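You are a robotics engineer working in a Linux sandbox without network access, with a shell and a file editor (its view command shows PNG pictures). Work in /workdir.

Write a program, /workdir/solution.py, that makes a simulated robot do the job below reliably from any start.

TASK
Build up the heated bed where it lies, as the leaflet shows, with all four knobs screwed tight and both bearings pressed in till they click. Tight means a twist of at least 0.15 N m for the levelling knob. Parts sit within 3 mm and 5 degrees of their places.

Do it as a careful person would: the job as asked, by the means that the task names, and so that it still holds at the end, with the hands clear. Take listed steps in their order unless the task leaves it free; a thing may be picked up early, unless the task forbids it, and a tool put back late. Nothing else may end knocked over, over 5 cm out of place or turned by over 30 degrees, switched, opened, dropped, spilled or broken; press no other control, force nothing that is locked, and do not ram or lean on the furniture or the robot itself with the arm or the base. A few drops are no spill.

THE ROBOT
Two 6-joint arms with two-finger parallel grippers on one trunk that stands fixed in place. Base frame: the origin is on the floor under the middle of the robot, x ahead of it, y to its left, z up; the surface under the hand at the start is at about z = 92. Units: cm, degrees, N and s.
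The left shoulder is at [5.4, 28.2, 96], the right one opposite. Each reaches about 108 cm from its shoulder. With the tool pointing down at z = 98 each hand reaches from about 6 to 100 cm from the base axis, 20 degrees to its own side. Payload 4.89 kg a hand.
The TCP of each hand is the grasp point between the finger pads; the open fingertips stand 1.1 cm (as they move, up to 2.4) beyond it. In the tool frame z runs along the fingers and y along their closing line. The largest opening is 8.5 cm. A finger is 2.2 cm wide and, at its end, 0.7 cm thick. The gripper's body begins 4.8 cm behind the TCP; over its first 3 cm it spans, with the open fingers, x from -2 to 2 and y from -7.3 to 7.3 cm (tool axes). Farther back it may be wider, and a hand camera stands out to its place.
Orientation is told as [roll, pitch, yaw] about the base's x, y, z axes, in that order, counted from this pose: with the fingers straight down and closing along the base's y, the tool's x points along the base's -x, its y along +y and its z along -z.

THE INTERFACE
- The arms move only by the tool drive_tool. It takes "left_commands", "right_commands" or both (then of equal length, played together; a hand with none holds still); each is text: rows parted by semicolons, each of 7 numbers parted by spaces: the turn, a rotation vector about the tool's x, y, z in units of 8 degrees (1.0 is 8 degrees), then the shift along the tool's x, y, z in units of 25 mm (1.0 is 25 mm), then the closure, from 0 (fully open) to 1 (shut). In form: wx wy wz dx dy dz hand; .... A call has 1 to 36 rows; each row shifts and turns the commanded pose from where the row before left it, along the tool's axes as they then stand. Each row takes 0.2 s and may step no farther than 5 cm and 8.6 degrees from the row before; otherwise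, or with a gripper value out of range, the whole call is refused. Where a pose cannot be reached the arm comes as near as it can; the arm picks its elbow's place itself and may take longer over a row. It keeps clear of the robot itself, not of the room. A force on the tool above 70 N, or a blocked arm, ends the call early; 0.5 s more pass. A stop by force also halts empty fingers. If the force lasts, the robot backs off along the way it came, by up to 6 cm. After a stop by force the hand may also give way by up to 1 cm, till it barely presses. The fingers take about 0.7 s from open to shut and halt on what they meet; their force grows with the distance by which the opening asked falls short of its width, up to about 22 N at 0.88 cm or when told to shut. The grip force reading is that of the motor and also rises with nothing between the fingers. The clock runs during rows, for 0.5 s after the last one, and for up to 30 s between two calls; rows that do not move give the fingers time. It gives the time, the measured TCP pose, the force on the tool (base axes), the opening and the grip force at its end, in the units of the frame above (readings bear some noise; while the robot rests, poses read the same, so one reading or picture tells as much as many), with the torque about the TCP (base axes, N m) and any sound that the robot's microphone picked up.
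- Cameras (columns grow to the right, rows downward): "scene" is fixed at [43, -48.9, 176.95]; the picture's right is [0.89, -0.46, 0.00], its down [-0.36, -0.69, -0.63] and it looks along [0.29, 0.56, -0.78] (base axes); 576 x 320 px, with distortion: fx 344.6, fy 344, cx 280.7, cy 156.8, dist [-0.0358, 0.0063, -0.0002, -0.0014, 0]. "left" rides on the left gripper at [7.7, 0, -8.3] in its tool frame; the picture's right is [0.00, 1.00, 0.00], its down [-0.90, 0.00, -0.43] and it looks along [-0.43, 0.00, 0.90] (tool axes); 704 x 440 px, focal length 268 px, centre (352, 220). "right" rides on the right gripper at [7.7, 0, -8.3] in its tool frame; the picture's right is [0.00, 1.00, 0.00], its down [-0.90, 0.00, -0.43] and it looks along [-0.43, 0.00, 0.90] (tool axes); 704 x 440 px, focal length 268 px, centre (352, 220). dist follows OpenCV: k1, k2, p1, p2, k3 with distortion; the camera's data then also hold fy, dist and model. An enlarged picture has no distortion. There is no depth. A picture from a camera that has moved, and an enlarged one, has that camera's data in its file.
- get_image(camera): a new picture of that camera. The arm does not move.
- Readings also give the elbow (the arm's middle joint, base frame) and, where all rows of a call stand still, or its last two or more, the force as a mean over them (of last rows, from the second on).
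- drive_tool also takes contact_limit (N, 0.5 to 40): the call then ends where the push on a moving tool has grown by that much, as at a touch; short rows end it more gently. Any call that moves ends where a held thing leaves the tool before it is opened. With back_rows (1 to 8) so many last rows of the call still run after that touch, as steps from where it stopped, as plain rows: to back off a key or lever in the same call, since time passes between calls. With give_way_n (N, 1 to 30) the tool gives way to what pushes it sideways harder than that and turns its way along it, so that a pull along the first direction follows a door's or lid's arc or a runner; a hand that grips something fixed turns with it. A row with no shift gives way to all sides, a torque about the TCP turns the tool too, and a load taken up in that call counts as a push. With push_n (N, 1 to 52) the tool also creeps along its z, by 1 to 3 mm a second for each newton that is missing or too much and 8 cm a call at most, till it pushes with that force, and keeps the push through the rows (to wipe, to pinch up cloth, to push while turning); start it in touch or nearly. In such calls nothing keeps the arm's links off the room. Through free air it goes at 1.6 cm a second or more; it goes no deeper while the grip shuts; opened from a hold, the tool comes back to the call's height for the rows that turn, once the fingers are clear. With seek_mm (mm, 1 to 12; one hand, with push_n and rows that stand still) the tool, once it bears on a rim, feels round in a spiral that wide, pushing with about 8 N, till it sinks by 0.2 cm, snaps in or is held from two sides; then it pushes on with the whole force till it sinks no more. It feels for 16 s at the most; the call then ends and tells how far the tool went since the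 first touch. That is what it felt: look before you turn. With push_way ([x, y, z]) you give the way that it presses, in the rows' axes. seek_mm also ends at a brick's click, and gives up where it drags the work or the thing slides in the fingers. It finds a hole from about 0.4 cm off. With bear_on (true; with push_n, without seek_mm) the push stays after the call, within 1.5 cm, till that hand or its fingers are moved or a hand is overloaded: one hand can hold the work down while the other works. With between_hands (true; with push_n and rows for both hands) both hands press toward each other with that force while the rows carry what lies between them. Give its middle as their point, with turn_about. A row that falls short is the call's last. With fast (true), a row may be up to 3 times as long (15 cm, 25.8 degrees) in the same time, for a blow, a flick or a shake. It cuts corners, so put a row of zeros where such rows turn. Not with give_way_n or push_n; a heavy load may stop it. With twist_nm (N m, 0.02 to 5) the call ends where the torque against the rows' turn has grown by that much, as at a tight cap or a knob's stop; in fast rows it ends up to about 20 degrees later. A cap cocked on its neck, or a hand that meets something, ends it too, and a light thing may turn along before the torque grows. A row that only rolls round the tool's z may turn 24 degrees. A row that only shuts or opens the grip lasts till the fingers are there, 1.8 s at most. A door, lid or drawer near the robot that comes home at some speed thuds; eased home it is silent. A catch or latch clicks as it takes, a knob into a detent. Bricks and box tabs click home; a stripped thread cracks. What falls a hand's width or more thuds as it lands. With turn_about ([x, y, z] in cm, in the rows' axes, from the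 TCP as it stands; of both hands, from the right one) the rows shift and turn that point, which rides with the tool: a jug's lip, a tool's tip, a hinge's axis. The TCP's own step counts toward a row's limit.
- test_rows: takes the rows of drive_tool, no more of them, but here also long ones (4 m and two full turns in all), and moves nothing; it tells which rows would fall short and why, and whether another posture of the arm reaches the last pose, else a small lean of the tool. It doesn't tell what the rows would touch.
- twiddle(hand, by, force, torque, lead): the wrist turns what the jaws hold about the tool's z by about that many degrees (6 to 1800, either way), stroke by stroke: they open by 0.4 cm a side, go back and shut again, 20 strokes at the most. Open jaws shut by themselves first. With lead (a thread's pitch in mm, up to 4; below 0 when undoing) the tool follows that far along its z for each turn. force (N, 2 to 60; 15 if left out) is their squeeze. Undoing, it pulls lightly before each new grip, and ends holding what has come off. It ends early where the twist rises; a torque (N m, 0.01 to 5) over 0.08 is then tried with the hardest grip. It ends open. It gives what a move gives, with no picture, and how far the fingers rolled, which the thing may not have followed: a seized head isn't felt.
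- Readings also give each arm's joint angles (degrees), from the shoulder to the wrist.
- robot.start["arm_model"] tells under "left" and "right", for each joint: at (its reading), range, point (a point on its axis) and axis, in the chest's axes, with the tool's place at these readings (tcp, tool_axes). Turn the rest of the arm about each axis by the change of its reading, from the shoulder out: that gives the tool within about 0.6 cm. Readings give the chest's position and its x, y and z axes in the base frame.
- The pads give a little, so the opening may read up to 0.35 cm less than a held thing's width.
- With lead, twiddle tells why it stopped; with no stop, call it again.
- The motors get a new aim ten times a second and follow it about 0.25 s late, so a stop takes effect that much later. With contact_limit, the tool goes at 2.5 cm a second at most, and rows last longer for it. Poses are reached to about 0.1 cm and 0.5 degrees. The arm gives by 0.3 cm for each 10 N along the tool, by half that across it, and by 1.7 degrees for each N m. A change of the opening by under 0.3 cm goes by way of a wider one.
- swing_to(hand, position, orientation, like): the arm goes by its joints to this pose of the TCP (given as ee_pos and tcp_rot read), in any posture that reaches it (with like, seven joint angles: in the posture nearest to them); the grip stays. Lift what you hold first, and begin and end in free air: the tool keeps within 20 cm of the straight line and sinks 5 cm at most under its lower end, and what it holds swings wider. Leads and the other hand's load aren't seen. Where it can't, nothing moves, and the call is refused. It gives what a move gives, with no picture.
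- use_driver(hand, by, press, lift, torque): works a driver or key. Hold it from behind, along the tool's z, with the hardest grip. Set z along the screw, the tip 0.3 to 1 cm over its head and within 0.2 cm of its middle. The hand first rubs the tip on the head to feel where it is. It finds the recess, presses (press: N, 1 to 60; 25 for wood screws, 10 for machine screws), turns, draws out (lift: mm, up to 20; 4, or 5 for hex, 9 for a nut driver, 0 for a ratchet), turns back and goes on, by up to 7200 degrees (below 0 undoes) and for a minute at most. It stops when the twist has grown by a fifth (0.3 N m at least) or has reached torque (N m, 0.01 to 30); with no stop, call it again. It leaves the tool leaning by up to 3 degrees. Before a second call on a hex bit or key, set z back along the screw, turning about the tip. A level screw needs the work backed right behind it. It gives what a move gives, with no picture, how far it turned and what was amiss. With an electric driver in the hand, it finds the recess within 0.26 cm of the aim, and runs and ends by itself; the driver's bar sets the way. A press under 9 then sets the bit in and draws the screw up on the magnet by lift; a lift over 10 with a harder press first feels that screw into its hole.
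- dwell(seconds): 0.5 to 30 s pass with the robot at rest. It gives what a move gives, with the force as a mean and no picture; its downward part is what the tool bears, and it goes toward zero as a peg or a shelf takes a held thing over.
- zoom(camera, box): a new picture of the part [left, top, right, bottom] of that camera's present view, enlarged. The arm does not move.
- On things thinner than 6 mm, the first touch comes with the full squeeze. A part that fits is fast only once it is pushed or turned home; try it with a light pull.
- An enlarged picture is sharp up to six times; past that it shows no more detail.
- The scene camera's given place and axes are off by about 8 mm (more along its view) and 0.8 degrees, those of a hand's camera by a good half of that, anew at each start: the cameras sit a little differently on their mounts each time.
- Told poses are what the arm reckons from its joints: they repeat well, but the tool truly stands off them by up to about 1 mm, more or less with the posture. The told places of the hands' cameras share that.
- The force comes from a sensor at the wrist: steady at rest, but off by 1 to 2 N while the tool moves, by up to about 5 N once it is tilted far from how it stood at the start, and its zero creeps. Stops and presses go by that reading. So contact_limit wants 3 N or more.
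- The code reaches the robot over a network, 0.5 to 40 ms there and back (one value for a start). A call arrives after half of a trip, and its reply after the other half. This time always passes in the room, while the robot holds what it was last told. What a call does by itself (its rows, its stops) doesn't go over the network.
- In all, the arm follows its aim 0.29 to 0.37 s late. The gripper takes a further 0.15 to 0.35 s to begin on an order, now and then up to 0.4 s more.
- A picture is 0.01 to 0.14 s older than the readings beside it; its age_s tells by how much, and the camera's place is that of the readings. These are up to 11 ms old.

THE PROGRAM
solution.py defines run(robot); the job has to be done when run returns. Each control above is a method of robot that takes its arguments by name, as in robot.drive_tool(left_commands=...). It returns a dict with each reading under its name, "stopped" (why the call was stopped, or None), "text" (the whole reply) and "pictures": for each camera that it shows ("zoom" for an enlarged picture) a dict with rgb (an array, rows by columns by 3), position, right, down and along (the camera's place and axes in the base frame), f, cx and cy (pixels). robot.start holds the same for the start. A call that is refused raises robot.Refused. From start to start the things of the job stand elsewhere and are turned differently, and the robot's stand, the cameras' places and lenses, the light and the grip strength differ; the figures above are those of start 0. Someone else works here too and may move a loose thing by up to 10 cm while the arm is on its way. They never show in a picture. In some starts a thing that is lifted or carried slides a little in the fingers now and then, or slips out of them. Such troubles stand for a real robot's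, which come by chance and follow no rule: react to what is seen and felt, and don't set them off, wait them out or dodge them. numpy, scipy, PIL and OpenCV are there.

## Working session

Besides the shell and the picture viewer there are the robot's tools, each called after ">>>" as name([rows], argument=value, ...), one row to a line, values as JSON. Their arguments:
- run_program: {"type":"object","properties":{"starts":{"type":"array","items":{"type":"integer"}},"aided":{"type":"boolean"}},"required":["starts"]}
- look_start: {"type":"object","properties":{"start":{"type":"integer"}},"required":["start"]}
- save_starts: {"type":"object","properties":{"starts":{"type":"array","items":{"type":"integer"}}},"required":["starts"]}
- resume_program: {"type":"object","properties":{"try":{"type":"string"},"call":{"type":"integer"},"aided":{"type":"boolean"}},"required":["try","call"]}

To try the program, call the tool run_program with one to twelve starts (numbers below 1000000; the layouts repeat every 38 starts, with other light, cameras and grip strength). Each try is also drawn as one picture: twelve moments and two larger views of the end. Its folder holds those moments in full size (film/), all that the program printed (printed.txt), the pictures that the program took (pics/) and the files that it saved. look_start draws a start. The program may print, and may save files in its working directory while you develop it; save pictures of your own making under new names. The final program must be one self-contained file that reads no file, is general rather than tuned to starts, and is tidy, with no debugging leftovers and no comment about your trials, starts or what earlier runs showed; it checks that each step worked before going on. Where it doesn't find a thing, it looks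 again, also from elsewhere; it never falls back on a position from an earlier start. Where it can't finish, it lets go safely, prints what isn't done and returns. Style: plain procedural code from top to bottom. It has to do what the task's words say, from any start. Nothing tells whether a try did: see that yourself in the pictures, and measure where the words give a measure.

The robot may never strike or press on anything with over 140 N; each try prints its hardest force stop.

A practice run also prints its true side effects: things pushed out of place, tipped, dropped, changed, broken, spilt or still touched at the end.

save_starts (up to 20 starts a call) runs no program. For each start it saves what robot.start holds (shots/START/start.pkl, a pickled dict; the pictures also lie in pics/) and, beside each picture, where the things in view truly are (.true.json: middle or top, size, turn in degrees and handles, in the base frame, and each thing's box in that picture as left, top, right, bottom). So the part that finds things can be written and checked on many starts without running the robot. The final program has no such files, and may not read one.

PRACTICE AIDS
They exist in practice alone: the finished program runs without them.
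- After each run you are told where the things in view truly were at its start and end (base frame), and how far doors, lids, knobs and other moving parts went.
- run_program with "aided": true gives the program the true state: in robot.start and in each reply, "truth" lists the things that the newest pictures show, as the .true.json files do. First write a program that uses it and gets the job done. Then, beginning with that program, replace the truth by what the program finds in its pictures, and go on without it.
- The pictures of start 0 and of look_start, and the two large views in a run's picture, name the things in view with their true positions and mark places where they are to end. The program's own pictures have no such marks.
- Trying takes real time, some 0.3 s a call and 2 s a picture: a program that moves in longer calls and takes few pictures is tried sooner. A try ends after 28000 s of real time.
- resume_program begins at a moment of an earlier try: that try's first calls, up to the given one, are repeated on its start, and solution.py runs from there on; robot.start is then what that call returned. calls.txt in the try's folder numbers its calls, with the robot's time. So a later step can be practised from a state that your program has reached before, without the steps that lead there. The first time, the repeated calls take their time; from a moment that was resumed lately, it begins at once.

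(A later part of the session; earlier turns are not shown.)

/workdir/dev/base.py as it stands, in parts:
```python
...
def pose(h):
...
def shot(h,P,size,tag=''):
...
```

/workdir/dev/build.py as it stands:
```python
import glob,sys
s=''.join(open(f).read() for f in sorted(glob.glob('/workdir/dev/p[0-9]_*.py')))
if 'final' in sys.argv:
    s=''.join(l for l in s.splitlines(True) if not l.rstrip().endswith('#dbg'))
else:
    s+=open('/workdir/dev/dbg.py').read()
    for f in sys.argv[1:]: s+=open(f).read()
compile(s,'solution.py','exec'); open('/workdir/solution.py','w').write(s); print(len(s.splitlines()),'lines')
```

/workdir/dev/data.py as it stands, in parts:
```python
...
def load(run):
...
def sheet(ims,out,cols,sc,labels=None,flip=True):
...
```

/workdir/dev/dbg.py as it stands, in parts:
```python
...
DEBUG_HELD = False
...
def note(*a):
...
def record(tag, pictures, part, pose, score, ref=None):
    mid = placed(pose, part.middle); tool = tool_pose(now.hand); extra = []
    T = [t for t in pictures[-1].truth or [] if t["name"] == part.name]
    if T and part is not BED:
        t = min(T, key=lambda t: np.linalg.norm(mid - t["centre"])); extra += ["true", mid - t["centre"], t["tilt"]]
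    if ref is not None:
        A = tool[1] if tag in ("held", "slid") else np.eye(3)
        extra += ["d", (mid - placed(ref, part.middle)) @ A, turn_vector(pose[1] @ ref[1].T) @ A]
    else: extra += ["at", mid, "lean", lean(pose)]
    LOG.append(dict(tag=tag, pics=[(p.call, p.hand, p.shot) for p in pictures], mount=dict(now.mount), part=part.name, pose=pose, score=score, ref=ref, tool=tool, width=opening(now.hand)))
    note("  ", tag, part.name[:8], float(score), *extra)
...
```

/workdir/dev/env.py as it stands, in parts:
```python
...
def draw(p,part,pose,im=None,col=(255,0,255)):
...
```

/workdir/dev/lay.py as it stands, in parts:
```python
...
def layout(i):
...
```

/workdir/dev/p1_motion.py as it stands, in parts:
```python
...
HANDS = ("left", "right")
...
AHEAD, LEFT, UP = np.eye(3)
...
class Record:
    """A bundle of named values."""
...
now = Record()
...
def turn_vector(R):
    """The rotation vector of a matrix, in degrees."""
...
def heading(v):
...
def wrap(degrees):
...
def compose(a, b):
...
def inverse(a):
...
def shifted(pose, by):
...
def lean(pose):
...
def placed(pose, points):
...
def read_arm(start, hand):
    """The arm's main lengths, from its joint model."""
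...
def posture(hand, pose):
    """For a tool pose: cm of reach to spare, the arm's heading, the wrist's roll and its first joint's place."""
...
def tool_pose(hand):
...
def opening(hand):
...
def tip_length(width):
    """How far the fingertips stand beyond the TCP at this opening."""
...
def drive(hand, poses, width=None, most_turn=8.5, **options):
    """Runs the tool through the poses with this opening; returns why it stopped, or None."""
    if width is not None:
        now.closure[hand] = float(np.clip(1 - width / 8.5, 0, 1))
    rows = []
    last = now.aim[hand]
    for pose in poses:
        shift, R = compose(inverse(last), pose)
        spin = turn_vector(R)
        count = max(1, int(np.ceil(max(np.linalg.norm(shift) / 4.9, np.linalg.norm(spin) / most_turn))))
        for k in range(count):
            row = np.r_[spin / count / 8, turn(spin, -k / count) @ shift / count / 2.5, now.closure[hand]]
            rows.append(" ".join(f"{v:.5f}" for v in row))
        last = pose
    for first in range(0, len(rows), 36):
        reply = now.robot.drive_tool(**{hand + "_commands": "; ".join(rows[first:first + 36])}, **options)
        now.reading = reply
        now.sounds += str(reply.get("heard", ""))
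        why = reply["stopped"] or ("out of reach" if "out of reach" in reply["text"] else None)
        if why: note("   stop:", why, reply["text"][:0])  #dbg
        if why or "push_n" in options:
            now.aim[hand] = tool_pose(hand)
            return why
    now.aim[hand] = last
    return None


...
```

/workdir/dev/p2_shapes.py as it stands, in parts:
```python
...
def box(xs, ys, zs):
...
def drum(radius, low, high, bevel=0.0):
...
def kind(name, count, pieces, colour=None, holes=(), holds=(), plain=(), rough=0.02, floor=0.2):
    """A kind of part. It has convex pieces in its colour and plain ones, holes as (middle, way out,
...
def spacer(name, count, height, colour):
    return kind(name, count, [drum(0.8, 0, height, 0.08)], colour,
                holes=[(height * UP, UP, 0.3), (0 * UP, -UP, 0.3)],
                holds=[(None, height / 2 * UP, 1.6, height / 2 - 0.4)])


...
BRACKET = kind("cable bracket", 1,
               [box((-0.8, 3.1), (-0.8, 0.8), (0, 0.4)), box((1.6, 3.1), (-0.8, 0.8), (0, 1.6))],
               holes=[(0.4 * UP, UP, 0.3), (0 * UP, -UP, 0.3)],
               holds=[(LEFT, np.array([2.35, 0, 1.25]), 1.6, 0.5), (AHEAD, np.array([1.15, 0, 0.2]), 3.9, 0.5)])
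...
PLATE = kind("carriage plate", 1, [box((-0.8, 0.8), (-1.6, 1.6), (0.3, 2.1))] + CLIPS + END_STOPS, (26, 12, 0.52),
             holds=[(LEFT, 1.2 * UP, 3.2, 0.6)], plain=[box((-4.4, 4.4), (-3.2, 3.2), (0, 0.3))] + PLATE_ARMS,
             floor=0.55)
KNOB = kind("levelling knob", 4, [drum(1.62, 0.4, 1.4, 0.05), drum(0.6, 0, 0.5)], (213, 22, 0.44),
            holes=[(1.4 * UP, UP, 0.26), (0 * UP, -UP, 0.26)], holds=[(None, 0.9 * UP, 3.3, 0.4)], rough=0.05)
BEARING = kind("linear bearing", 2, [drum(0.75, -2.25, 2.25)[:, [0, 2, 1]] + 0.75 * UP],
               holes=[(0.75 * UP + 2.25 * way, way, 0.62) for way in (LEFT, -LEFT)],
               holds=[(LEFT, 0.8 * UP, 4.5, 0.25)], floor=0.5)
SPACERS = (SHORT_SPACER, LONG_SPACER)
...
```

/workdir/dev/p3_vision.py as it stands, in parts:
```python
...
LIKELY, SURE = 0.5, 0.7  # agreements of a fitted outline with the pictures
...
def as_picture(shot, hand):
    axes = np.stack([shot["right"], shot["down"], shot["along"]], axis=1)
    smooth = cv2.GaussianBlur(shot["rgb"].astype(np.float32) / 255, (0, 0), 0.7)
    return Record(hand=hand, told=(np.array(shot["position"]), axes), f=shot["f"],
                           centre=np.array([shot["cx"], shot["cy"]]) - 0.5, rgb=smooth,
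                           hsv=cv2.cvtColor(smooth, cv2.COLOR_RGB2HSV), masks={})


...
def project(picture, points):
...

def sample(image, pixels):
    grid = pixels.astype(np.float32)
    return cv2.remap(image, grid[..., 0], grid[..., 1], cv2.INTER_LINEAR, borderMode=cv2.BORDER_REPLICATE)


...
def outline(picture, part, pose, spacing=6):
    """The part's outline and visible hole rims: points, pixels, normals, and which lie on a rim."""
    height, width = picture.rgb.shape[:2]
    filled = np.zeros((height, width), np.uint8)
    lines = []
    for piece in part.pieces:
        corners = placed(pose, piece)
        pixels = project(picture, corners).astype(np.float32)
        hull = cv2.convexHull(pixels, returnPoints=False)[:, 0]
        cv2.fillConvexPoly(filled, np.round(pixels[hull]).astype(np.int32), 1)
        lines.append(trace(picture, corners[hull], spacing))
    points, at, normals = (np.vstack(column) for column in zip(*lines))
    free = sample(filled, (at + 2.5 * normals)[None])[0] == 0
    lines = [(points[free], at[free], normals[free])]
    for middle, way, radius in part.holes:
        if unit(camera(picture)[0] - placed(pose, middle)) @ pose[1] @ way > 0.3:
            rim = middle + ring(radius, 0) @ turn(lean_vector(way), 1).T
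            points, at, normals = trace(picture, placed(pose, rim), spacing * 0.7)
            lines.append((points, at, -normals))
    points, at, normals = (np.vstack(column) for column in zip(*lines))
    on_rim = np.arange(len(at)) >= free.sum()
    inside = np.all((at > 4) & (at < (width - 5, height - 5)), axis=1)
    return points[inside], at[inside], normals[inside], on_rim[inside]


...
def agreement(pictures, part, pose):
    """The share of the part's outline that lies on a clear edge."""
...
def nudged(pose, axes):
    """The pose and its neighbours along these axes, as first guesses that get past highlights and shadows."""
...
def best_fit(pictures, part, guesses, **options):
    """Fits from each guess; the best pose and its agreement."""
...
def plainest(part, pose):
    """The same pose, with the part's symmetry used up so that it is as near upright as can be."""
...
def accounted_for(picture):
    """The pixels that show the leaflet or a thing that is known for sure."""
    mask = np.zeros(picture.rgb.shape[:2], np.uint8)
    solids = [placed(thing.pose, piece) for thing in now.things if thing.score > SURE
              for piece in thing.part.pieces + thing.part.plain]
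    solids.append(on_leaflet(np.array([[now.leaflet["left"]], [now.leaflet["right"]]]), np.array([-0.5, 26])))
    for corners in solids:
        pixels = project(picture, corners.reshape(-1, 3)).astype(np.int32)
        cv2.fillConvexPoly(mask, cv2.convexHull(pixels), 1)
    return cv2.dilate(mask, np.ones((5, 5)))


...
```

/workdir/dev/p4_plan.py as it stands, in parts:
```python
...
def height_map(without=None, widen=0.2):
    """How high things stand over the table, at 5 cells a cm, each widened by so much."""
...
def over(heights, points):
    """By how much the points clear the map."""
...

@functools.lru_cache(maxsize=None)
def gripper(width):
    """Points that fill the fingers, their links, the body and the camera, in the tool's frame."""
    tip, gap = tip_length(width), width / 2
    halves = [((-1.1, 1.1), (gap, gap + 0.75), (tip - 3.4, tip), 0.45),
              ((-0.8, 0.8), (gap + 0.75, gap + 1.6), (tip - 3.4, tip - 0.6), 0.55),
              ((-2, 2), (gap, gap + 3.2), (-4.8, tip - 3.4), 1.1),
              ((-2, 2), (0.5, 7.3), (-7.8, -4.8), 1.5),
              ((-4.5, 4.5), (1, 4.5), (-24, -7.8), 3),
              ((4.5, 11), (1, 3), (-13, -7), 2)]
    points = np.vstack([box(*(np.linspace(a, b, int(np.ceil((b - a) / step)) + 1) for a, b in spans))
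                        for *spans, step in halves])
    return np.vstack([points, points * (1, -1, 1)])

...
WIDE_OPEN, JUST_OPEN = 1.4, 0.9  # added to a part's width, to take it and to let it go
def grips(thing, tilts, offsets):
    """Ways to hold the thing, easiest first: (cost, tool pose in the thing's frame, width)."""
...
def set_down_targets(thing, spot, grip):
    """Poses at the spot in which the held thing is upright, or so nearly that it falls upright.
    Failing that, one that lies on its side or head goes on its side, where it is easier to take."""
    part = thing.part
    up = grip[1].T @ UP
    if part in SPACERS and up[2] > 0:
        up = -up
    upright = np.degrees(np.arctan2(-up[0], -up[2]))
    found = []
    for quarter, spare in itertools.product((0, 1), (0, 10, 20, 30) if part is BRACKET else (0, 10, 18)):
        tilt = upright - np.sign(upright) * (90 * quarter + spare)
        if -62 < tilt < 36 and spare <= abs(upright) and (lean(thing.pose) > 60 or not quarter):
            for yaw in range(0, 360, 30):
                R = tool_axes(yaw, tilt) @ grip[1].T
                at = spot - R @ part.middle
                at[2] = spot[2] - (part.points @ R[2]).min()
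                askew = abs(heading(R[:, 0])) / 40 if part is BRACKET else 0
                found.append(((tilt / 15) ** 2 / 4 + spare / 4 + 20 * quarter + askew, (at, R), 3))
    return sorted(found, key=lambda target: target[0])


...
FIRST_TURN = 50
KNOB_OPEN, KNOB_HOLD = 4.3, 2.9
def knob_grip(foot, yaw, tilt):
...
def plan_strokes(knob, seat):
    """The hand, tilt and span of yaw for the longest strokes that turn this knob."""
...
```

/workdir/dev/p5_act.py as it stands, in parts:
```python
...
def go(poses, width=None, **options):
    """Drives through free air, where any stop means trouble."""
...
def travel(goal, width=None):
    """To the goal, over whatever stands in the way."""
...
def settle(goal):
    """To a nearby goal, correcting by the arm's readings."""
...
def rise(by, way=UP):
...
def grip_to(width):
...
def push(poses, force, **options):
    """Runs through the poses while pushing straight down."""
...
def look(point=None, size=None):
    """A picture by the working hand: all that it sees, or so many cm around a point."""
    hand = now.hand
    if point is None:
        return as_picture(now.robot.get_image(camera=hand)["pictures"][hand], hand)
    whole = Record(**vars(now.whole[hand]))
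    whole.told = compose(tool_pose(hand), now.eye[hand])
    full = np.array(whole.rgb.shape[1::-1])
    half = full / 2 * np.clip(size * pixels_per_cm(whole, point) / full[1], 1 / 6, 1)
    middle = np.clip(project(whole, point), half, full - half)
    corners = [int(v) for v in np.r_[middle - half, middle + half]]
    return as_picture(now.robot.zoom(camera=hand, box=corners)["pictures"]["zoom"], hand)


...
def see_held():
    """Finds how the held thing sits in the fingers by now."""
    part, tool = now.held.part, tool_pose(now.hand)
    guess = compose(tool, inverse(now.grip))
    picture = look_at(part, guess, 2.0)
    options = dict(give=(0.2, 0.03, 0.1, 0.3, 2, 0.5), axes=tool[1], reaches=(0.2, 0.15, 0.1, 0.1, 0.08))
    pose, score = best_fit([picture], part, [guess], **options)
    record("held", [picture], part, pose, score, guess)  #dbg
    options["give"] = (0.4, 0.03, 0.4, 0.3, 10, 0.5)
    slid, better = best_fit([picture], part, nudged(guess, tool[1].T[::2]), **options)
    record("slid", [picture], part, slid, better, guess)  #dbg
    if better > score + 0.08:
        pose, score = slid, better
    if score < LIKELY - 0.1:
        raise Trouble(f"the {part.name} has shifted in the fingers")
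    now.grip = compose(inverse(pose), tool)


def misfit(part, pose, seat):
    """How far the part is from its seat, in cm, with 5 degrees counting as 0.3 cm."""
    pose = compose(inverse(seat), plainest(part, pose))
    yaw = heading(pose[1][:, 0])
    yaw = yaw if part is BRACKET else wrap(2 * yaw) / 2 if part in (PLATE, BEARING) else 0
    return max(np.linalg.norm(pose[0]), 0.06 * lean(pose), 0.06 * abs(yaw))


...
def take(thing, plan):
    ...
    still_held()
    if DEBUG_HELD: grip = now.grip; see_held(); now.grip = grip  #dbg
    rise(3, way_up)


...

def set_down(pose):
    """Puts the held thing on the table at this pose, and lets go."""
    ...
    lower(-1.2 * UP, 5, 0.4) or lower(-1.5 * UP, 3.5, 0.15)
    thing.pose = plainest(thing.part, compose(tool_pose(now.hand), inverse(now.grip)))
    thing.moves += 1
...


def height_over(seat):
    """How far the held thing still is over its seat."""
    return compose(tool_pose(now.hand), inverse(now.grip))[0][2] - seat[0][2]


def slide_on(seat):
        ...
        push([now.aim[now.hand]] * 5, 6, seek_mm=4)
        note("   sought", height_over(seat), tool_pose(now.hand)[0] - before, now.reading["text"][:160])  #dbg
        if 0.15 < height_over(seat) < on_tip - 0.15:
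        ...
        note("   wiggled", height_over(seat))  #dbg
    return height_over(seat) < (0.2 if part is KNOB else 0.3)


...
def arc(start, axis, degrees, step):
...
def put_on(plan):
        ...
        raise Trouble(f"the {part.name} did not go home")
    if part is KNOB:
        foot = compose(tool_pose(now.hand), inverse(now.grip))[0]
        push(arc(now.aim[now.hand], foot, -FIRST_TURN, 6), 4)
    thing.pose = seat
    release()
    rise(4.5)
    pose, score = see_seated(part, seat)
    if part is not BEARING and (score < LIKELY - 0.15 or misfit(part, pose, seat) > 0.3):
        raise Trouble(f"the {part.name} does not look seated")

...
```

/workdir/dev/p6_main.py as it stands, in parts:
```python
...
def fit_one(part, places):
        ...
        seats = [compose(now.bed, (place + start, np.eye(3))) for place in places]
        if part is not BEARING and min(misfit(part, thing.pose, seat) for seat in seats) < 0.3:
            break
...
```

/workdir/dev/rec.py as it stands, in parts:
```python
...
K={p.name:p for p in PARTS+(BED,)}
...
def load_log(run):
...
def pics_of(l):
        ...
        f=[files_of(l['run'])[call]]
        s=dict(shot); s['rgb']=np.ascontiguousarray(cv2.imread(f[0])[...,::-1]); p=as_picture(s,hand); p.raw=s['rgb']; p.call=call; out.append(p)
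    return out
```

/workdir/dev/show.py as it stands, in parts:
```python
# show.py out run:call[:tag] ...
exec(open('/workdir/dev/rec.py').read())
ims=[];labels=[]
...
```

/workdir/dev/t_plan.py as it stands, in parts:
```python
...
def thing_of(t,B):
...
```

View /workdir/pics/a.png

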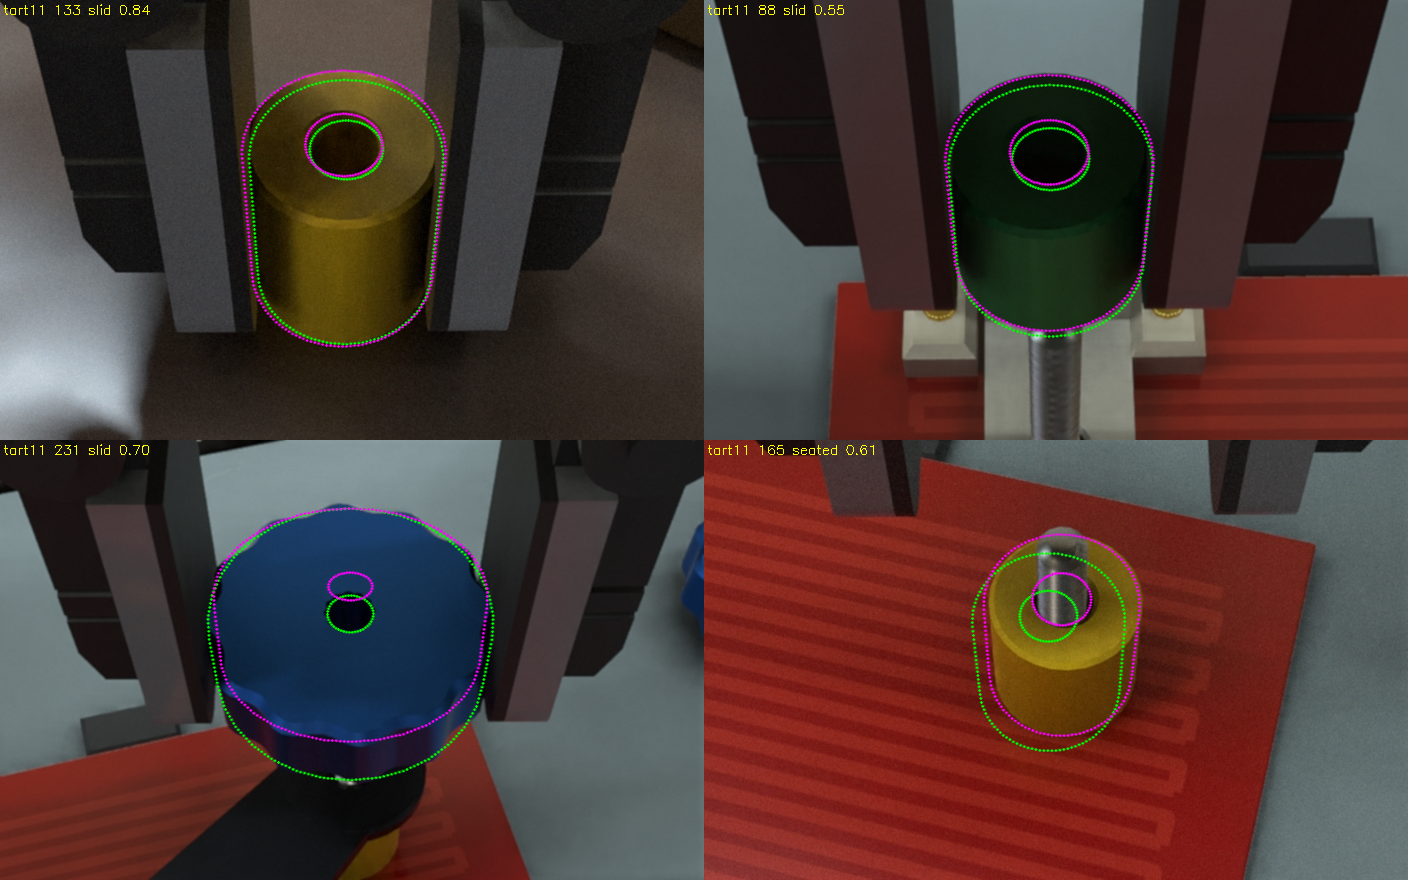

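```bash
cd /workdir; cat > /tmp/d13.py <<'E'
__name__='x'
exec(open('dev/t_plan.py').read())
for i in (13,15):
    s=pickle.load(open(f'shots/{i}/start.pkl','rb')); now.arm={h:read_arm(s,h) for h in HANDS}
    B,T=layout(i); now.bed=(B,np.eye(3)); now.leaflet={'left':21,'right':-21}; now.things=[thing_of(t,B) for t in T]
    print(i,B)
    for t,th in zip(T,now.things):
        print('  ',t['name'],np.array(t['centre'])-B*[1,1,0],t['tilt'],t['yaw'],th.pose[1][:,2])
    for th in now.things:
        if th.part in SPACERS and lean(th.pose)>45:
            heights=height_map(without=th); floor=placed(th.pose,th.part.points)[:,2].min()+th.part.floor
            cnt={}
            for cost,grip,width in grips(th,range(-60,36,5),np.arange(-0.9,1,0.3)):
                pick=compose(th.pose,grip)
                if placed(pick,gripper(width))[:,2].min()<floor: r='floor'
                else:
                    r=[]
                    for h in HANDS:
                        a=posture(h,pick); sp=min(a.spare,posture(h,shifted(pick,2*UP)).spare)
                        r.append('reach' if sp<.5 else 'roll' if abs(a.roll)>166 else 'wrist' if over(heights,a.wrist[None])<9 else 'room' if any(over(heights,placed(pick,gripper(w)))<.15 for w in (width,width+WIDE_OPEN)) else 'ok')
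                    r=tuple(r)
                cnt[r]=cnt.get(r,0)+1
            print(cnt)
E
python /tmp/d13.py
```

```text
13 [74.3  0.  93.2]
   cable bracket [11.9 33.2 93.7] 0 -28.0 [0. 0. 1.]
   carriage plate [ 3.  19.  93.9] 0 -86.0 [0. 0. 1.]
   levelling knob [-13.6 -11.5  93.6] 0 24.0 [0. 0. 1.]
   levelling knob [ -9.2 -24.3  93.6] 0 60.0 [0. 0. 1.]
   levelling knob [  0.8 -44.1  92.9] 0 91.0 [0. 0. 1.]
   levelling knob [11.8 -6.7 93.6] 0 6.0 [0. 0. 1.]
   linear bearing [-2.1 31.  93.6] 11 -90.0 [0. 0. 1.]
   linear bearing [ 4.9 31.  93.6] 11 -90.0 [0. 0. 1.]
   long spacer [-11.   -1.7  93.8] 0 99.0 [0. 0. 1.]
   long spacer [ -6.4 -37.8  92.9] 0 -118.0 [0. 0. 1.]
   long spacer [ 15.9 -34.1  92.8] 90 85.0 [ 0. -1.  0.]
   short spacer [ 22.5 -25.1  92.7] 0 -43.0 [0. 0. 1.]
{('reach', 'room'): 1048, 'floor': 912}
15 [74.3  5.  93.2]
   cable bracket [22.1 32.8 92.8] 0 -133.0 [0. 0. 1.]
   carriage plate [ 5.1 18.7 93.9] 0 169.0 [0. 0. 1.]
   levelling knob [-15.9 -17.1  92.9] 13 -85.0 [-0.225  0.     0.974]
   levelling knob [-15.3   4.2  93.2] 35 158.0 [-0.574  0.     0.819]
   levelling knob [ -5.5 -12.2  93.6] 0 179.0 [0. 0. 1.]
   levelling knob [ -0.8 -35.5  93.4] 45 -145.0 [ 0.    -0.707  0.707]
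   linear bearing [-2.1 31.  93.6] 11 -90.0 [0. 0. 1.]
   linear bearing [ 4.9 31.  93.6] 11 -90.0 [0. 0. 1.]
   long spacer [-13.9 -36.8  92.8] 90 176.0 [-1.  0.  0.]
   long spacer [-13.4   8.7  93.8] 0 148.0 [0. 0. 1.]
   long spacer [-11.7 -17.7  93.8] 0 -115.0 [0. 0. 1.]
   short spacer [12.8 -1.1 93.6] 0 -93.0 [0. 0. 1.]
{('reach', 'roll'): 335, ('reach', 'room'): 402, 'floor': 912, ('room', 'roll'): 177, ('room', 'room'): 122, ('wrist', 'roll'): 12}
```

>>> look_start(start=13)

```text
t: 0.0
left_ee_pos: [51.29, 22.62, 118.81]
left_tcp_rot: [0.0, 0.0, 0.0]
left_wrist_force: [0.0, 0.0, 0.0]
left_wrist_torque: [0.0, 0.0, 0.0]
left_opening: 8.51
left_gripper_force: 0.1
left_joint angles: [7.4, -2.1, 0.0, 85.4, 83.3, 90.0, 7.4]
left_elbow: [4.39, 41.51, 138.5]
right_ee_pos: [43.28, -19.39, 123.84]
right_tcp_rot: [0.1, -0.1, -0.1]
right_wrist_force: [0.0, 0.0, 0.0]
right_wrist_torque: [0.0, 0.0, 0.0]
right_opening: 8.51
right_gripper_force: 0.0
right_joint angles: [13.3, -8.7, 0.0, 83.9, 75.3, 90.0, 13.4]
right_elbow: [-0.39, -42.8, 138.0]
chest position: [-0.0, 0.01, 96.01]
chest axes: [[1.0, -0.0002, 0.0], [0.0002, 1.0, 0.0], [0.0, 0.0, 1.0]]
pictures: runs/012_start13/pics/000_scene.png, runs/012_start13/pics/000_right.png, runs/012_start13/pics/000_left.png
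```

```bash
cd /workdir; python - <<'E'
import pickle,json,cv2,numpy as np
ims=[]
for i,c in ((13,None),(15,None)):
    for cam in ('scene','right'):
        im=cv2.imread(f'shots/{i}/pics/000_{cam}.png')
        T=json.load(open(f'shots/{i}/pics/000_{cam}.true.json'))
        T=T['things'] if isinstance(T,dict) and 'things' in T else T
        for t in T:
            if t['name']=='long spacer' and t.get('tilt')==90:
                print(i,cam,t)
                l,tp,r,b=t['box']; cx,cy=int((l+r)/2),int((tp+b)/2)
                p=cv2.copyMakeBorder(im,40,40,40,40,cv2.BORDER_CONSTANT)[cy+10:cy+70,cx+10:cx+70]
                ims.append(cv2.resize(p,(420,420),interpolation=cv2.INTER_CUBIC))
cv2.imwrite('pics/a.png',np.hstack(ims))
E
```

```text
13 scene {'name': 'long spacer', 'centre': [90.2, -34.1, 92.8], 'size': [1.6, 1.6, 1.8], 'yaw': 85.0, 'tilt': 90, 'foot_top_z': [91.8, 93.8], 'box': [403, 217, 413, 225]}
13 right {'name': 'long spacer', 'centre': [90.2, -34.1, 92.8], 'size': [1.6, 1.6, 1.8], 'yaw': 85.0, 'tilt': 90, 'foot_top_z': [91.8, 93.8], 'box': [279, 367, 287, 377]}
15 scene {'name': 'long spacer', 'centre': [60.4, -31.8, 92.8], 'size': [1.6, 1.6, 1.8], 'yaw': 176.0, 'tilt': 90, 'foot_top_z': [91.8, 93.8], 'box': [419, 130, 428, 137]}
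15 right {'name': 'long spacer', 'centre': [60.4, -31.8, 92.8], 'size': [1.6, 1.6, 1.8], 'yaw': 176.0, 'tilt': 90, 'foot_top_z': [91.8, 93.8], 'box': [215, 252, 231, 264]}
```

View /workdir/pics/a.png

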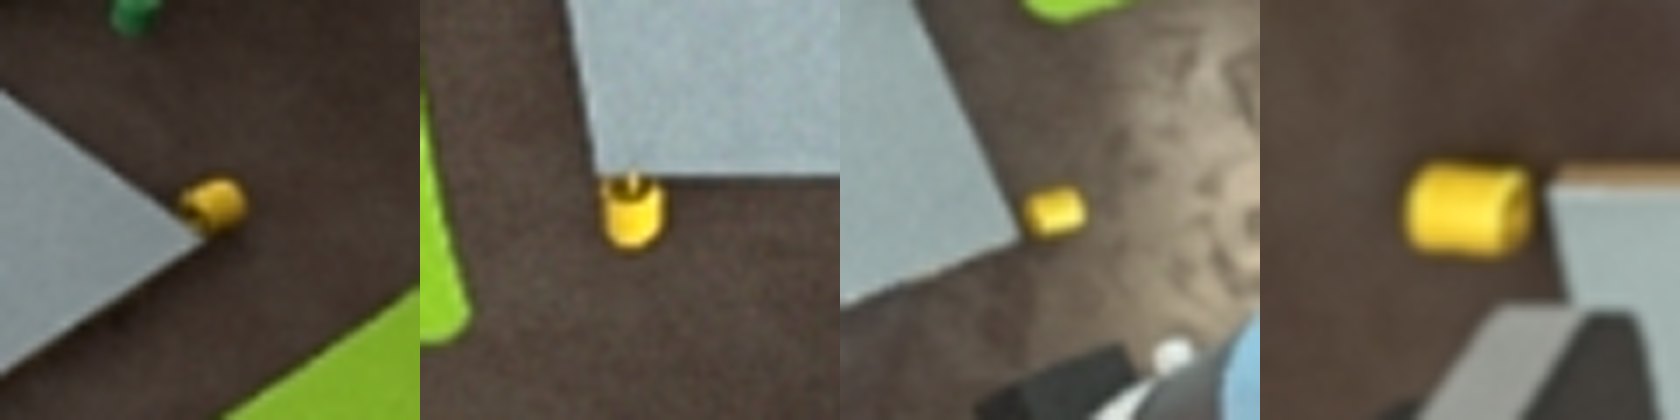

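```bash
cd /workdir; python - <<'E'
import re
def sub(f,a,b,n=1):
    s=open(f).read(); assert s.count(a)>=1,(f,a); assert n==0 or s.count(a)==n,(f,a,s.count(a)); open(f,'w').write(s.replace(a,b))
sub('dev/p2_shapes.py',"holds=[(None, height / 2 * UP, 1.6, height / 2 - 0.4)])","holds=[(None, height / 2 * UP, 1.6, height / 2 - 0.4), (UP, height / 2 * UP, height, 0.4)])")
sub('dev/p3_vision.py','''    return Record(hand=hand, told=(np.array(shot["position"]), axes), f=shot["f"],
                           centre=np.array([shot["cx"], shot["cy"]]) - 0.5, rgb=smooth,
                           hsv=cv2.cvtColor(smooth, cv2.COLOR_RGB2HSV), masks={})''','''    return Record(hand=hand, told=(np.array(shot["position"]), axes), f=shot["f"],
                  centre=np.array([shot["cx"], shot["cy"]]) - 0.5, rgb=smooth,
                  hsv=cv2.cvtColor(smooth, cv2.COLOR_RGB2HSV), masks={}, fingers=np.zeros(smooth.shape[:2], np.uint8))''')
sub('dev/p3_vision.py','''def sample(image, pixels):''','''def covered(picture, solids):
    """The pixels that these convex solids cover."""
    mask = np.zeros(picture.rgb.shape[:2], np.uint8)
    for corners in solids:
        pixels = np.round(project(picture, corners.reshape(-1, 3))).astype(np.int32)
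        cv2.fillConvexPoly(mask, cv2.convexHull(pixels), 1)
    return mask


def sample(image, pixels):''')
sub('dev/p3_vision.py','''    height, width = picture.rgb.shape[:2]
    filled = np.zeros((height, width), np.uint8)
    lines = []''','''    filled = picture.fingers.copy()
    lines = []''')
sub('dev/p3_vision.py',"(at < (width - 5, height - 5))","(at + 5 < filled.shape[::-1])")
sub('dev/p3_vision.py','''    mask = np.zeros(picture.rgb.shape[:2], np.uint8)
    solids = [placed(thing.pose''','''    solids = [placed(thing.pose''')
sub('dev/p3_vision.py','''    for corners in solids:
        pixels = project(picture, corners.reshape(-1, 3)).astype(np.int32)
        cv2.fillConvexPoly(mask, cv2.convexHull(pixels), 1)
    return cv2.dilate(mask, np.ones((5, 5)))''','''    return cv2.dilate(covered(picture, solids), np.ones((5, 5)))''')
sub('dev/p4_plan.py','''@functools.lru_cache(maxsize=None)
def gripper(width):
    """Points that fill the fingers, their links, the body and the camera, in the tool's frame."""
    tip, gap = tip_length(width), width / 2
    halves = [((-1.1, 1.1), (gap, gap + 0.75), (tip - 3.4, tip), 0.45),
              ((-0.8, 0.8), (gap + 0.75, gap + 1.6), (tip - 3.4, tip - 0.6), 0.55),
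              ((-2, 2), (gap, gap + 3.2), (-4.8, tip - 3.4), 1.1),
              ((-2, 2), (0.5, 7.3), (-7.8, -4.8), 1.5),
              ((-4.5, 4.5), (1, 4.5), (-24, -7.8), 3),
              ((4.5, 11), (1, 3), (-13, -7), 2)]
    points = np.vstack([box(*(np.linspace(a, b, int(np.ceil((b - a) / step)) + 1) for a, b in spans))
                        for *spans, step in halves])
    return np.vstack([points, points * (1, -1, 1)])''','''def half_gripper(width):
    """A finger, its rib, its links, the body, the wrist and the camera: their spans in the tool's frame,
    and a fitting distance between points that fill them."""
    tip, gap = tip_length(width), width / 2
    return [((-1.1, 1.1), (gap, gap + 0.75), (tip - 3.4, tip), 0.45),
            ((-0.8, 0.8), (gap + 0.75, gap + 1.6), (tip - 3.4, tip - 0.6), 0.55),
            ((-2, 2), (gap, gap + 3.2), (-4.8, tip - 3.4), 1.1),
            ((-2, 2), (0.5, 7.3), (-7.8, -4.8), 1.5),
            ((-4.5, 4.5), (1, 4.5), (-24, -7.8), 3),
            ((4.5, 11), (1, 3), (-13, -7), 2)]


@functools.lru_cache(maxsize=None)
def gripper(width):
    """Points that fill the gripper at this opening, in the tool's frame."""
    points = np.vstack([box(*(np.linspace(a, b, int(np.ceil((b - a) / step)) + 1) for a, b in spans))
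                        for *spans, step in half_gripper(width)])
    return np.vstack([points, points * (1, -1, 1)])


def fingers(tool, width):
    """The fingers and their links as solids."""
    return [placed(tool, box(*spans) * (1, side, 1)) for *spans, _ in half_gripper(width)[:3] for side in (1, -1)]''')
sub('dev/p4_plan.py','''    upright = np.degrees(np.arctan2(-up[0], -up[2]))
    found = []
    for quarter, spare in itertools.product((0, 1), (0, 10, 20, 30) if part is BRACKET else (0, 10, 18)):
        tilt = upright - np.sign(upright) * (90 * quarter + spare)
''','''    upright = np.degrees(np.arctan2(-up[0], -up[2])) if abs(up[1]) < 0.5 else 99
    found = []
    for quarter, spare in itertools.product((0, 1), (0, 10, 20, 30) if part is BRACKET else (0, 10, 18)):
        tilt = upright - np.sign(upright) * (90 * quarter + spare)
''')
sub('dev/p5_act.py','''    return as_picture(now.robot.zoom(camera=hand, box=corners)["pictures"]["zoom"], hand)
''','''    picture = as_picture(now.robot.zoom(camera=hand, box=corners)["pictures"]["zoom"], hand)
    picture.fingers = covered(picture, fingers(tool_pose(hand), opening(hand) - 0.1))
    return picture
''')
sub('dev/rec.py',"p.call=call; out.append(p)","p.call=call; out.append(p)\n    out[-1].fingers=covered(out[-1],fingers(l['tool'],l['width']-0.1))")
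open('dev/sub.py','w').write('''def sub(f,a,b,n=1):
    f=f if '/' in f else [g for g in __import__('glob').glob('/workdir/dev/'+f+'_*.py')][0]
    s=open(f).read(); assert s.count(a)>=1,(f,a); assert n==0 or s.count(a)==n,(f,a,s.count(a)); open(f,'w').write(s.replace(a,b))
''')
E
cat > dev/t_held.py <<'E'
exec(open('/workdir/dev/rec.py').read())
ims=[];lab=[]
for run in sys.argv[1:]:
  for l in load_log(run):
    if l['tag']!='held': continue
    p=pics_of(l)[0]; part=K[l['part']]; tool=l['tool']; g=l['ref']
    o=dict(give=(0.2, 0.03, 0.1, 0.3, 2, 0.5), axes=tool[1], reaches=(0.2, 0.15, 0.1, 0.1, 0.08))
    a,sa=best_fit([p],part,[g],**o); o['give']=(0.4, 0.03, 0.4, 0.3, 10, 0.5)
    b,sb=best_fit([p],part,nudged(g,tool[1].T[::2]),**o)
    d=lambda q: np.r_[((placed(q,part.middle)-placed(g,part.middle))@tool[1])[::2],(turn_vector(q[1]@g[1].T)@tool[1])[1]].round(2)
    print(run[-7:],p.call,part.name[:7],f"{agreement([p],part,g):.2f} | {sa:.2f}",d(a),f"| {sb:.2f}",d(b))
    if len(ims)<12 and p.call%3==0:
        im=p.raw.copy(); im[p.fingers>0,2]=120; ims.append(draw(p,part,b,im)); lab.append(p.call)
sheet(ims,'pics/a.png',4,.5,lab)
E
python dev/t_held.py 011_start11 011_start33 | grep -v "level\|linear"
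```

```text
start11 62 cable b 0.72 | 0.88 [ 0.   -0.1  -0.17] | 0.88 [ 0.04 -0.18  1.05]
start11 65 cable b 0.78 | 0.85 [ 0.02 -0.09 -0.28] | 0.86 [ 0.05 -0.15  0.59]
start11 85 short s 0.65 | 0.90 [ 0.03 -0.12 -0.32] | 0.93 [ 0.14 -0.28 -1.2 ]
start11 88 short s 0.53 | 0.78 [-0.02 -0.07 -0.67] | 0.80 [ 0.05 -0.17 -1.51]
start11 109 long sp 0.76 | 0.92 [ 0.06 -0.13  0.26] | 0.95 [ 0.17 -0.29 -0.43]
start11 112 long sp 0.81 | 0.93 [ 0.05 -0.1   0.07] | 0.96 [ 0.16 -0.26 -0.91]
start11 133 long sp 0.67 | 0.84 [ 0.08 -0.15  0.39] | 0.93 [ 0.25 -0.39 -0.49]
start11 136 long sp 0.66 | 0.82 [ 0.05 -0.14  0.11] | 0.86 [ 0.19 -0.32 -0.92]
start11 154 long sp 0.39 | 0.87 [-0.02 -0.13  0.18] | 0.92 [ 0.1  -0.29 -0.68]
start11 157 long sp 0.24 | 0.83 [-0.06 -0.13 -0.27] | 0.88 [ 0.09 -0.35 -1.44]
start11 181 long sp 0.74 | 0.82 [ 0.06 -0.03  0.68] | 0.82 [ 0.07 -0.05  0.41]
start11 184 long sp 0.90 | 0.93 [-0.   -0.02 -0.87] | 0.93 [ 0.03 -0.06 -1.4 ]
start11 203 carriag 0.73 | 0.80 [ 0.03 -0.06 -0.29] | 0.81 [ 0.04 -0.09 -0.58]
start11 206 carriag 0.64 | 0.80 [-0.02 -0.06 -0.09] | 0.82 [-0.02 -0.09 -0.58]
start33 54 cable b 0.56 | 0.91 [ 0.03 -0.06 -0.11] | 0.91 [ 0.05 -0.08  0.32]
start33 57 cable b 0.68 | 0.89 [ 0.02 -0.07 -0.28] | 0.89 [ 0.03 -0.1  -0.02]
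start33 76 short s 0.38 | 0.89 [-0.01 -0.11 -0.8 ] | 0.94 [ 0.13 -0.32 -2.19]
start33 79 short s 0.56 | 0.82 [ 0.04 -0.11 -0.52] | 0.86 [ 0.16 -0.27 -1.43]
start33 98 long sp 0.63 | 0.85 [ 0.03 -0.11 -0.11] | 0.95 [ 0.18 -0.35 -1.3 ]
start33 101 long sp 0.71 | 0.91 [ 0.05 -0.15 -0.  ] | 0.96 [ 0.18 -0.33 -1.12]
start33 111 long sp 0.74 | 0.95 [-0.07  0.02  0.22] | 0.95 [-0.09  0.05  0.47]
start33 121 long sp 0.81 | 0.95 [0.01 0.04 0.12] | 0.96 [-0.01  0.08  0.41]
start33 144 long sp 0.52 | 0.87 [ 0.03 -0.15  0.01] | 0.92 [ 0.18 -0.36 -1.37]
start33 147 long sp 0.77 | 0.91 [ 0.04 -0.12 -0.43] | 0.95 [ 0.17 -0.31 -1.63]
start33 163 long sp 0.68 | 0.90 [ 0.03 -0.11 -0.38] | 0.94 [ 0.13 -0.25 -1.51]
start33 166 long sp 0.80 | 0.93 [ 0.06 -0.07 -0.76] | 0.95 [ 0.16 -0.22 -1.98]
start33 184 long sp 0.75 | 0.89 [ 0.04 -0.1  -0.37] | 0.94 [ 0.17 -0.28 -1.83]
start33 187 long sp 0.68 | 0.90 [ 0.03 -0.12 -0.22] | 0.94 [ 0.15 -0.3  -1.56]
start33 208 carriag 0.71 | 0.83 [ 0.01 -0.04  0.06] | 0.84 [ 0.02 -0.09 -0.25]
start33 211 carriag 0.67 | 0.83 [ 0.01 -0.04  0.13] | 0.83 [ 0.01 -0.06  0.14]
```

View /workdir/pics/a.png

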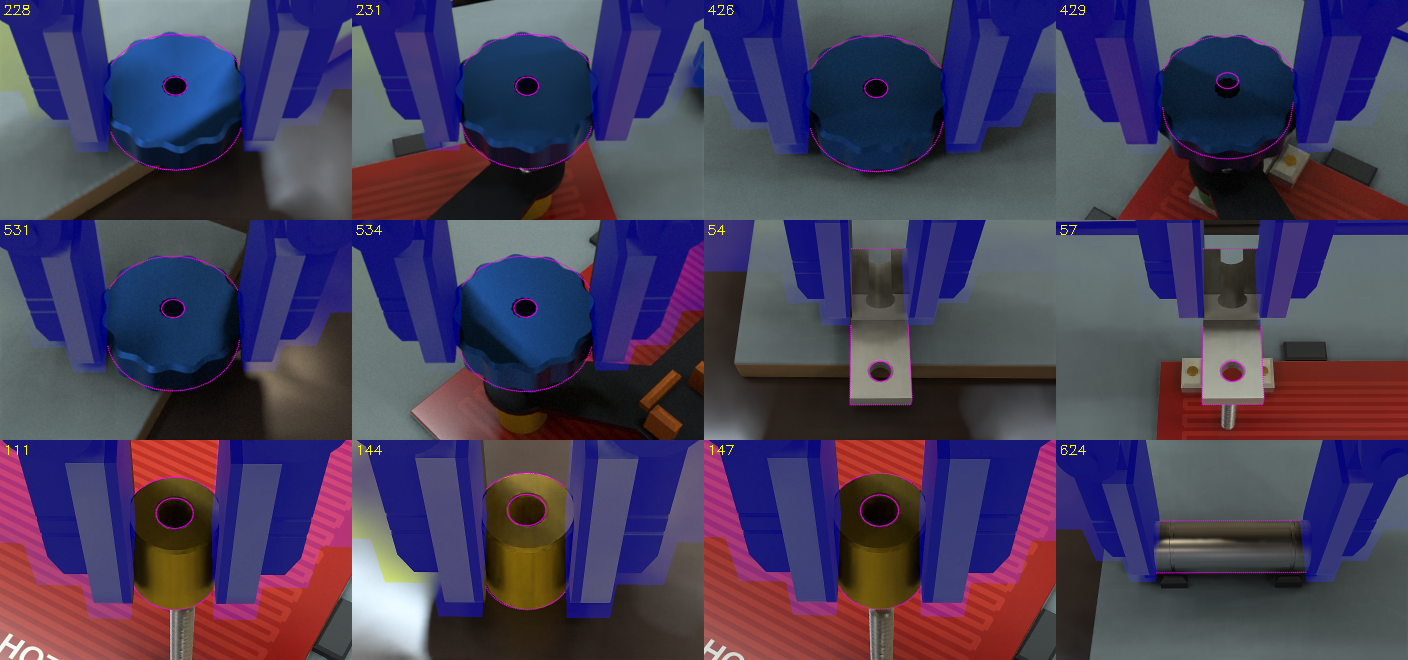

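```bash
cd /workdir; cat > /tmp/t.py <<'E'
exec(open('/workdir/dev/rec.py').read())
D=[]
for run in ('011_start11','011_start33'):
  for l in load_log(run):
    if l['tag']=='held' and 'spacer' in l['part'] and l['pics'][0][0] not in (111,121,181,184): D.append((l,pics_of(l)[0]))
for bev,hr,r in ((.08,.3,.8),(.04,.3,.8),(0,.3,.8),(0,.32,.8),(.03,.32,.8),(.03,.31,.8),(0,.33,.8)):
    out=[]
    for l,p in D:
        now.mount=l['mount']; h=1.4 if 'short' in l['part'] else 1.8
        part=kind('s',1,[drum(r,0,h,bev)],K[l['part']].colour,holes=[(h*UP,UP,hr),(0*UP,-UP,hr)])
        tool=l['tool'];g=l['ref']
        b,sb=best_fit([p],part,[g],give=(0.4, 0.03, 0.4, 0.3, 10, 0.5), axes=tool[1], reaches=(0.2, 0.15, 0.1, 0.1, 0.08))
        out.append(np.r_[((placed(b,part.middle)-placed(g,part.middle))@tool[1])[::2],(turn_vector(b[1]@g[1].T)@tool[1])[1],sb])
    print(bev,hr,r,np.mean(out,0),np.std(out,0))
E
python /tmp/t.py
```

```text
0.08 0.3 0.8 [ 0.147 -0.288 -1.266  0.917] [0.042 0.047 0.478 0.042]
0.04 0.3 0.8 [ 0.008 -0.095 -1.031  0.912] [0.045 0.048 0.449 0.044]
0 0.3 0.8 [-0.128  0.093 -0.698  0.896] [0.047 0.047 0.438 0.053]
0 0.32 0.8 [-0.163  0.135  0.556  0.901] [0.045 0.048 0.483 0.042]
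0.03 0.32 0.8 [-0.056 -0.014  0.411  0.906] [0.042 0.046 0.473 0.039]
0.03 0.31 0.8 [-0.042 -0.029 -0.272  0.909] [0.043 0.047 0.466 0.043]
0 0.33 0.8 [-0.176  0.148  1.225  0.897] [0.043 0.047 0.496 0.041]
```

```bash
cd /workdir; python - <<'E'
exec(open('dev/sub.py').read())
sub('p2',"[drum(0.8, 0, height, 0.08)]","[drum(0.8, 0, height, 0.035)]")
sub('p2',"holes=[(height * UP, UP, 0.3), (0 * UP, -UP, 0.3)]","holes=[(height * UP, UP, 0.31), (0 * UP, -UP, 0.31)]")
E
python dev/t_held.py 011_start11 011_start33 | grep "level\|linear"
```

```text
start11 228 levelli 0.79 | 0.87 [-0.04 -0.03  0.26] | 0.87 [ 0.06 -0.14  1.77]
start11 231 levelli 0.64 | 0.64 [-0.01 -0.01  0.25] | 0.64 [-0.04  0.03  0.4 ]
start11 325 levelli 0.90 | 0.91 [-0.   -0.02  0.36] | 0.91 [ 0.02 -0.04  1.14]
start11 328 levelli 0.85 | 0.87 [-0.   -0.02 -0.09] | 0.87 [ 0.   -0.03  0.01]
start11 426 levelli 0.82 | 0.86 [-0.03 -0.01  0.19] | 0.87 [ 0.03 -0.09  1.16]
start11 429 levelli 0.57 | 0.59 [-0.03  0.    0.31] | 0.64 [-0.53  0.44  6.54]
start11 531 levelli 0.80 | 0.82 [-0.01  0.    0.45] | 0.83 [-0.03  0.03  0.88]
start11 534 levelli 0.71 | 0.75 [ 0.02 -0.    0.44] | 0.75 [ 0.1  -0.09  1.94]
start11 623 linear  0.52 | 0.69 [-0.03 -0.03  0.06] | 0.69 [ 0.03 -0.12 -1.08]
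start11 626 linear  0.47 | 0.75 [-0.02 -0.06  0.15] | 0.87 [-0.7   0.72 -4.11]
start11 646 linear  0.63 | 0.65 [-0.   -0.02  0.06] | 0.66 [-0.01 -0.01  0.9 ]
start11 649 linear  0.82 | 0.89 [ 0.06 -0.11  0.35] | 0.91 [ 0.11 -0.18  1.22]
start33 229 levelli 0.76 | 0.82 [-0.03 -0.02  0.29] | 0.83 [ 0.04 -0.11  1.51]
start33 232 levelli 0.69 | 0.75 [-0.03 -0.03  0.25] | 0.75 [-0.01 -0.06  0.83]
start33 323 levelli 0.79 | 0.83 [-0.03 -0.01  0.16] | 0.83 [ 0.   -0.06  0.91]
start33 326 levelli 0.72 | 0.74 [0.   0.   0.22] | 0.75 [-0.02  0.03  0.33]
start33 421 levelli 0.75 | 0.82 [-0.01 -0.01  0.33] | 0.83 [ 0.06 -0.1   1.81]
start33 424 levelli 0.62 | 0.65 [0.01 0.   0.26] | 0.65 [-0.01  0.03  0.53]
start33 520 levelli 0.86 | 0.86 [ 0.   -0.01  0.09] | 0.86 [ 0.02 -0.03  0.51]
start33 523 levelli 0.81 | 0.86 [-0.01 -0.02 -0.09] | 0.86 [ 0.04 -0.08  0.5 ]
start33 624 linear  0.78 | 0.79 [ 0.02 -0.02  0.06] | 0.79 [ 0.02 -0.03  0.62]
start33 627 linear  0.80 | 0.79 [ 0.02 -0.03  0.09] | 0.85 [-0.68  0.77 -3.88]
start33 647 linear  0.65 | 0.70 [ 0.01  0.03 -0.07] | 0.73 [-0.02  0.07  0.47]
start33 650 linear  0.80 | 0.89 [ 0.02 -0.06  0.16] | 0.89 [ 0.07 -0.13 -0.36]
```

```bash
cd /workdir; python - <<'E'
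exec(open('dev/sub.py').read())
sub('p5','''    options = dict(give=(0.2, 0.03, 0.1, 0.3, 2, 0.5), axes=tool[1], reaches=(0.2, 0.15, 0.1, 0.1, 0.08))''','''    options = dict(give=(0.1, 0.03, 0.1, 0.3, 2, 0.5), axes=tool[1], reaches=(0.2, 0.15, 0.1, 0.1, 0.08))''')
sub('p5','''    if better > score + 0.08:
        pose, score = slid, better
    if score < LIKELY - 0.1:''','''    if better > score + 0.15:
        pose, score = slid, better
    if score < LIKELY - 0.15:''')
sub('p5','''def misfit(part, pose, seat):
    """How far the part is from its seat, in cm, with 5 degrees counting as 0.3 cm."""
    pose = compose(inverse(seat), plainest(part, pose))
    yaw = heading(pose[1][:, 0])
    yaw = yaw if part is BRACKET else wrap(2 * yaw) / 2 if part in (PLATE, BEARING) else 0
    return max(np.linalg.norm(pose[0]), 0.06 * lean(pose), 0.06 * abs(yaw))
''','''def sits_at(part, pose, seat):
    """Whether the part is so near its seat that it must be on its stud or studs, and down."""
    pose = compose(inverse(seat), plainest(part, pose))
    yaw = heading(pose[1][:, 0])
    yaw = yaw if part is BRACKET else wrap(2 * yaw) / 2 if part in (PLATE, BEARING) else 0
    return np.hypot(*pose[0][:2]) < 0.5 and abs(pose[0][2]) < 0.38 and lean(pose) < 6 and abs(yaw) < 5
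''')
sub('p5','''    if part is KNOB:
        foot = compose(tool_pose(now.hand), inverse(now.grip))[0]
        push(arc(now.aim[now.hand], foot, -FIRST_TURN, 6), 4)
    thing.pose = seat
''','''    thing.pose = seat = shifted(seat, (held_pose()[0] - seat[0]) * (1, 1, 0))
    if part is KNOB:
        push(arc(now.aim[now.hand], seat[0], -FIRST_TURN, 6), 4)
''')
sub('p5',"misfit(part, pose, seat) > 0.3)","not sits_at(part, pose, seat))")
sub('p5','''def set_down(pose):''','''def held_pose():
    return compose(tool_pose(now.hand), inverse(now.grip))


def set_down(pose):''')
sub('p5',"plainest(thing.part, compose(tool_pose(now.hand), inverse(now.grip)))","plainest(thing.part, held_pose())")
sub('p5',"return compose(tool_pose(now.hand), inverse(now.grip))[0][2] - seat[0][2]","return held_pose()[0][2] - seat[0][2]")
sub('p5',"    return height_over(seat) < (0.2 if part is KNOB else 0.3)","    return height_over(seat) < {KNOB: 0.2, BRACKET: 0.3}.get(part, 0.7)")
sub('p5',''', now.reading["text"][:160])  #dbg''',''')  #dbg''')
sub('p5',"    if DEBUG_HELD: grip = now.grip; see_held(); now.grip = grip  #dbg\n","")
sub('p6',"min(misfit(part, thing.pose, seat) for seat in seats) < 0.3","any(sits_at(part, thing.pose, seat) for seat in seats)")
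sub('p1','''if why: note("   stop:", why, reply["text"][:0])  #dbg''','''if why and "as much as was asked" not in why: note("   stop:", why[:120])  #dbg''')
sub('dev/dbg.py','''extra += ["true", mid - t["centre"], t["tilt"]]''','''extra += ["true", mid - t["centre"], t["tilt"]]
        if tag == "held": extra += ["SHIFT", (t["centre"] - placed(ref, part.middle)) @ tool[1]]''')
E
cat > dev/x_tight.py <<'E'
_screw_down = screw_down
KNOBS = [0]
def screw_down(knob, seat):
    _screw_down(knob, seat); KNOBS[0] += 1
    if KNOBS[0] == 4 and now.bed[0][0] < 76 and abs(now.bed[0][1]) < 1:
        plan = plan_strokes(knob, seat); h = now.hand
        travel(shifted(knob_grip(seat[0], plan.first, plan.tilt), 3 * UP), KNOB_OPEN)
        settle(knob_grip(seat[0], plan.first, plan.tilt))
        def many(tag):
            v = [now.reading[h + "_wrist_torque"][2]]
            for _ in range(4): now.reading = now.robot.dwell(seconds=0.5); v.append(now.reading[h + "_wrist_torque"][2])
            note("PROBE", tag, np.array(v), opening(h))
        many("open"); note(list(now.reading)); grip_to(0); many("shut")
        for k in range(14):
            go(arc(now.aim[h], seat[0], -8, 8) * 2); many(8 * k + 8)
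        grip_to(KNOB_OPEN); many("open"); rise(4.5)
E
python dev/build.py dev/x_tight.py
```

```text
1485 lines
```

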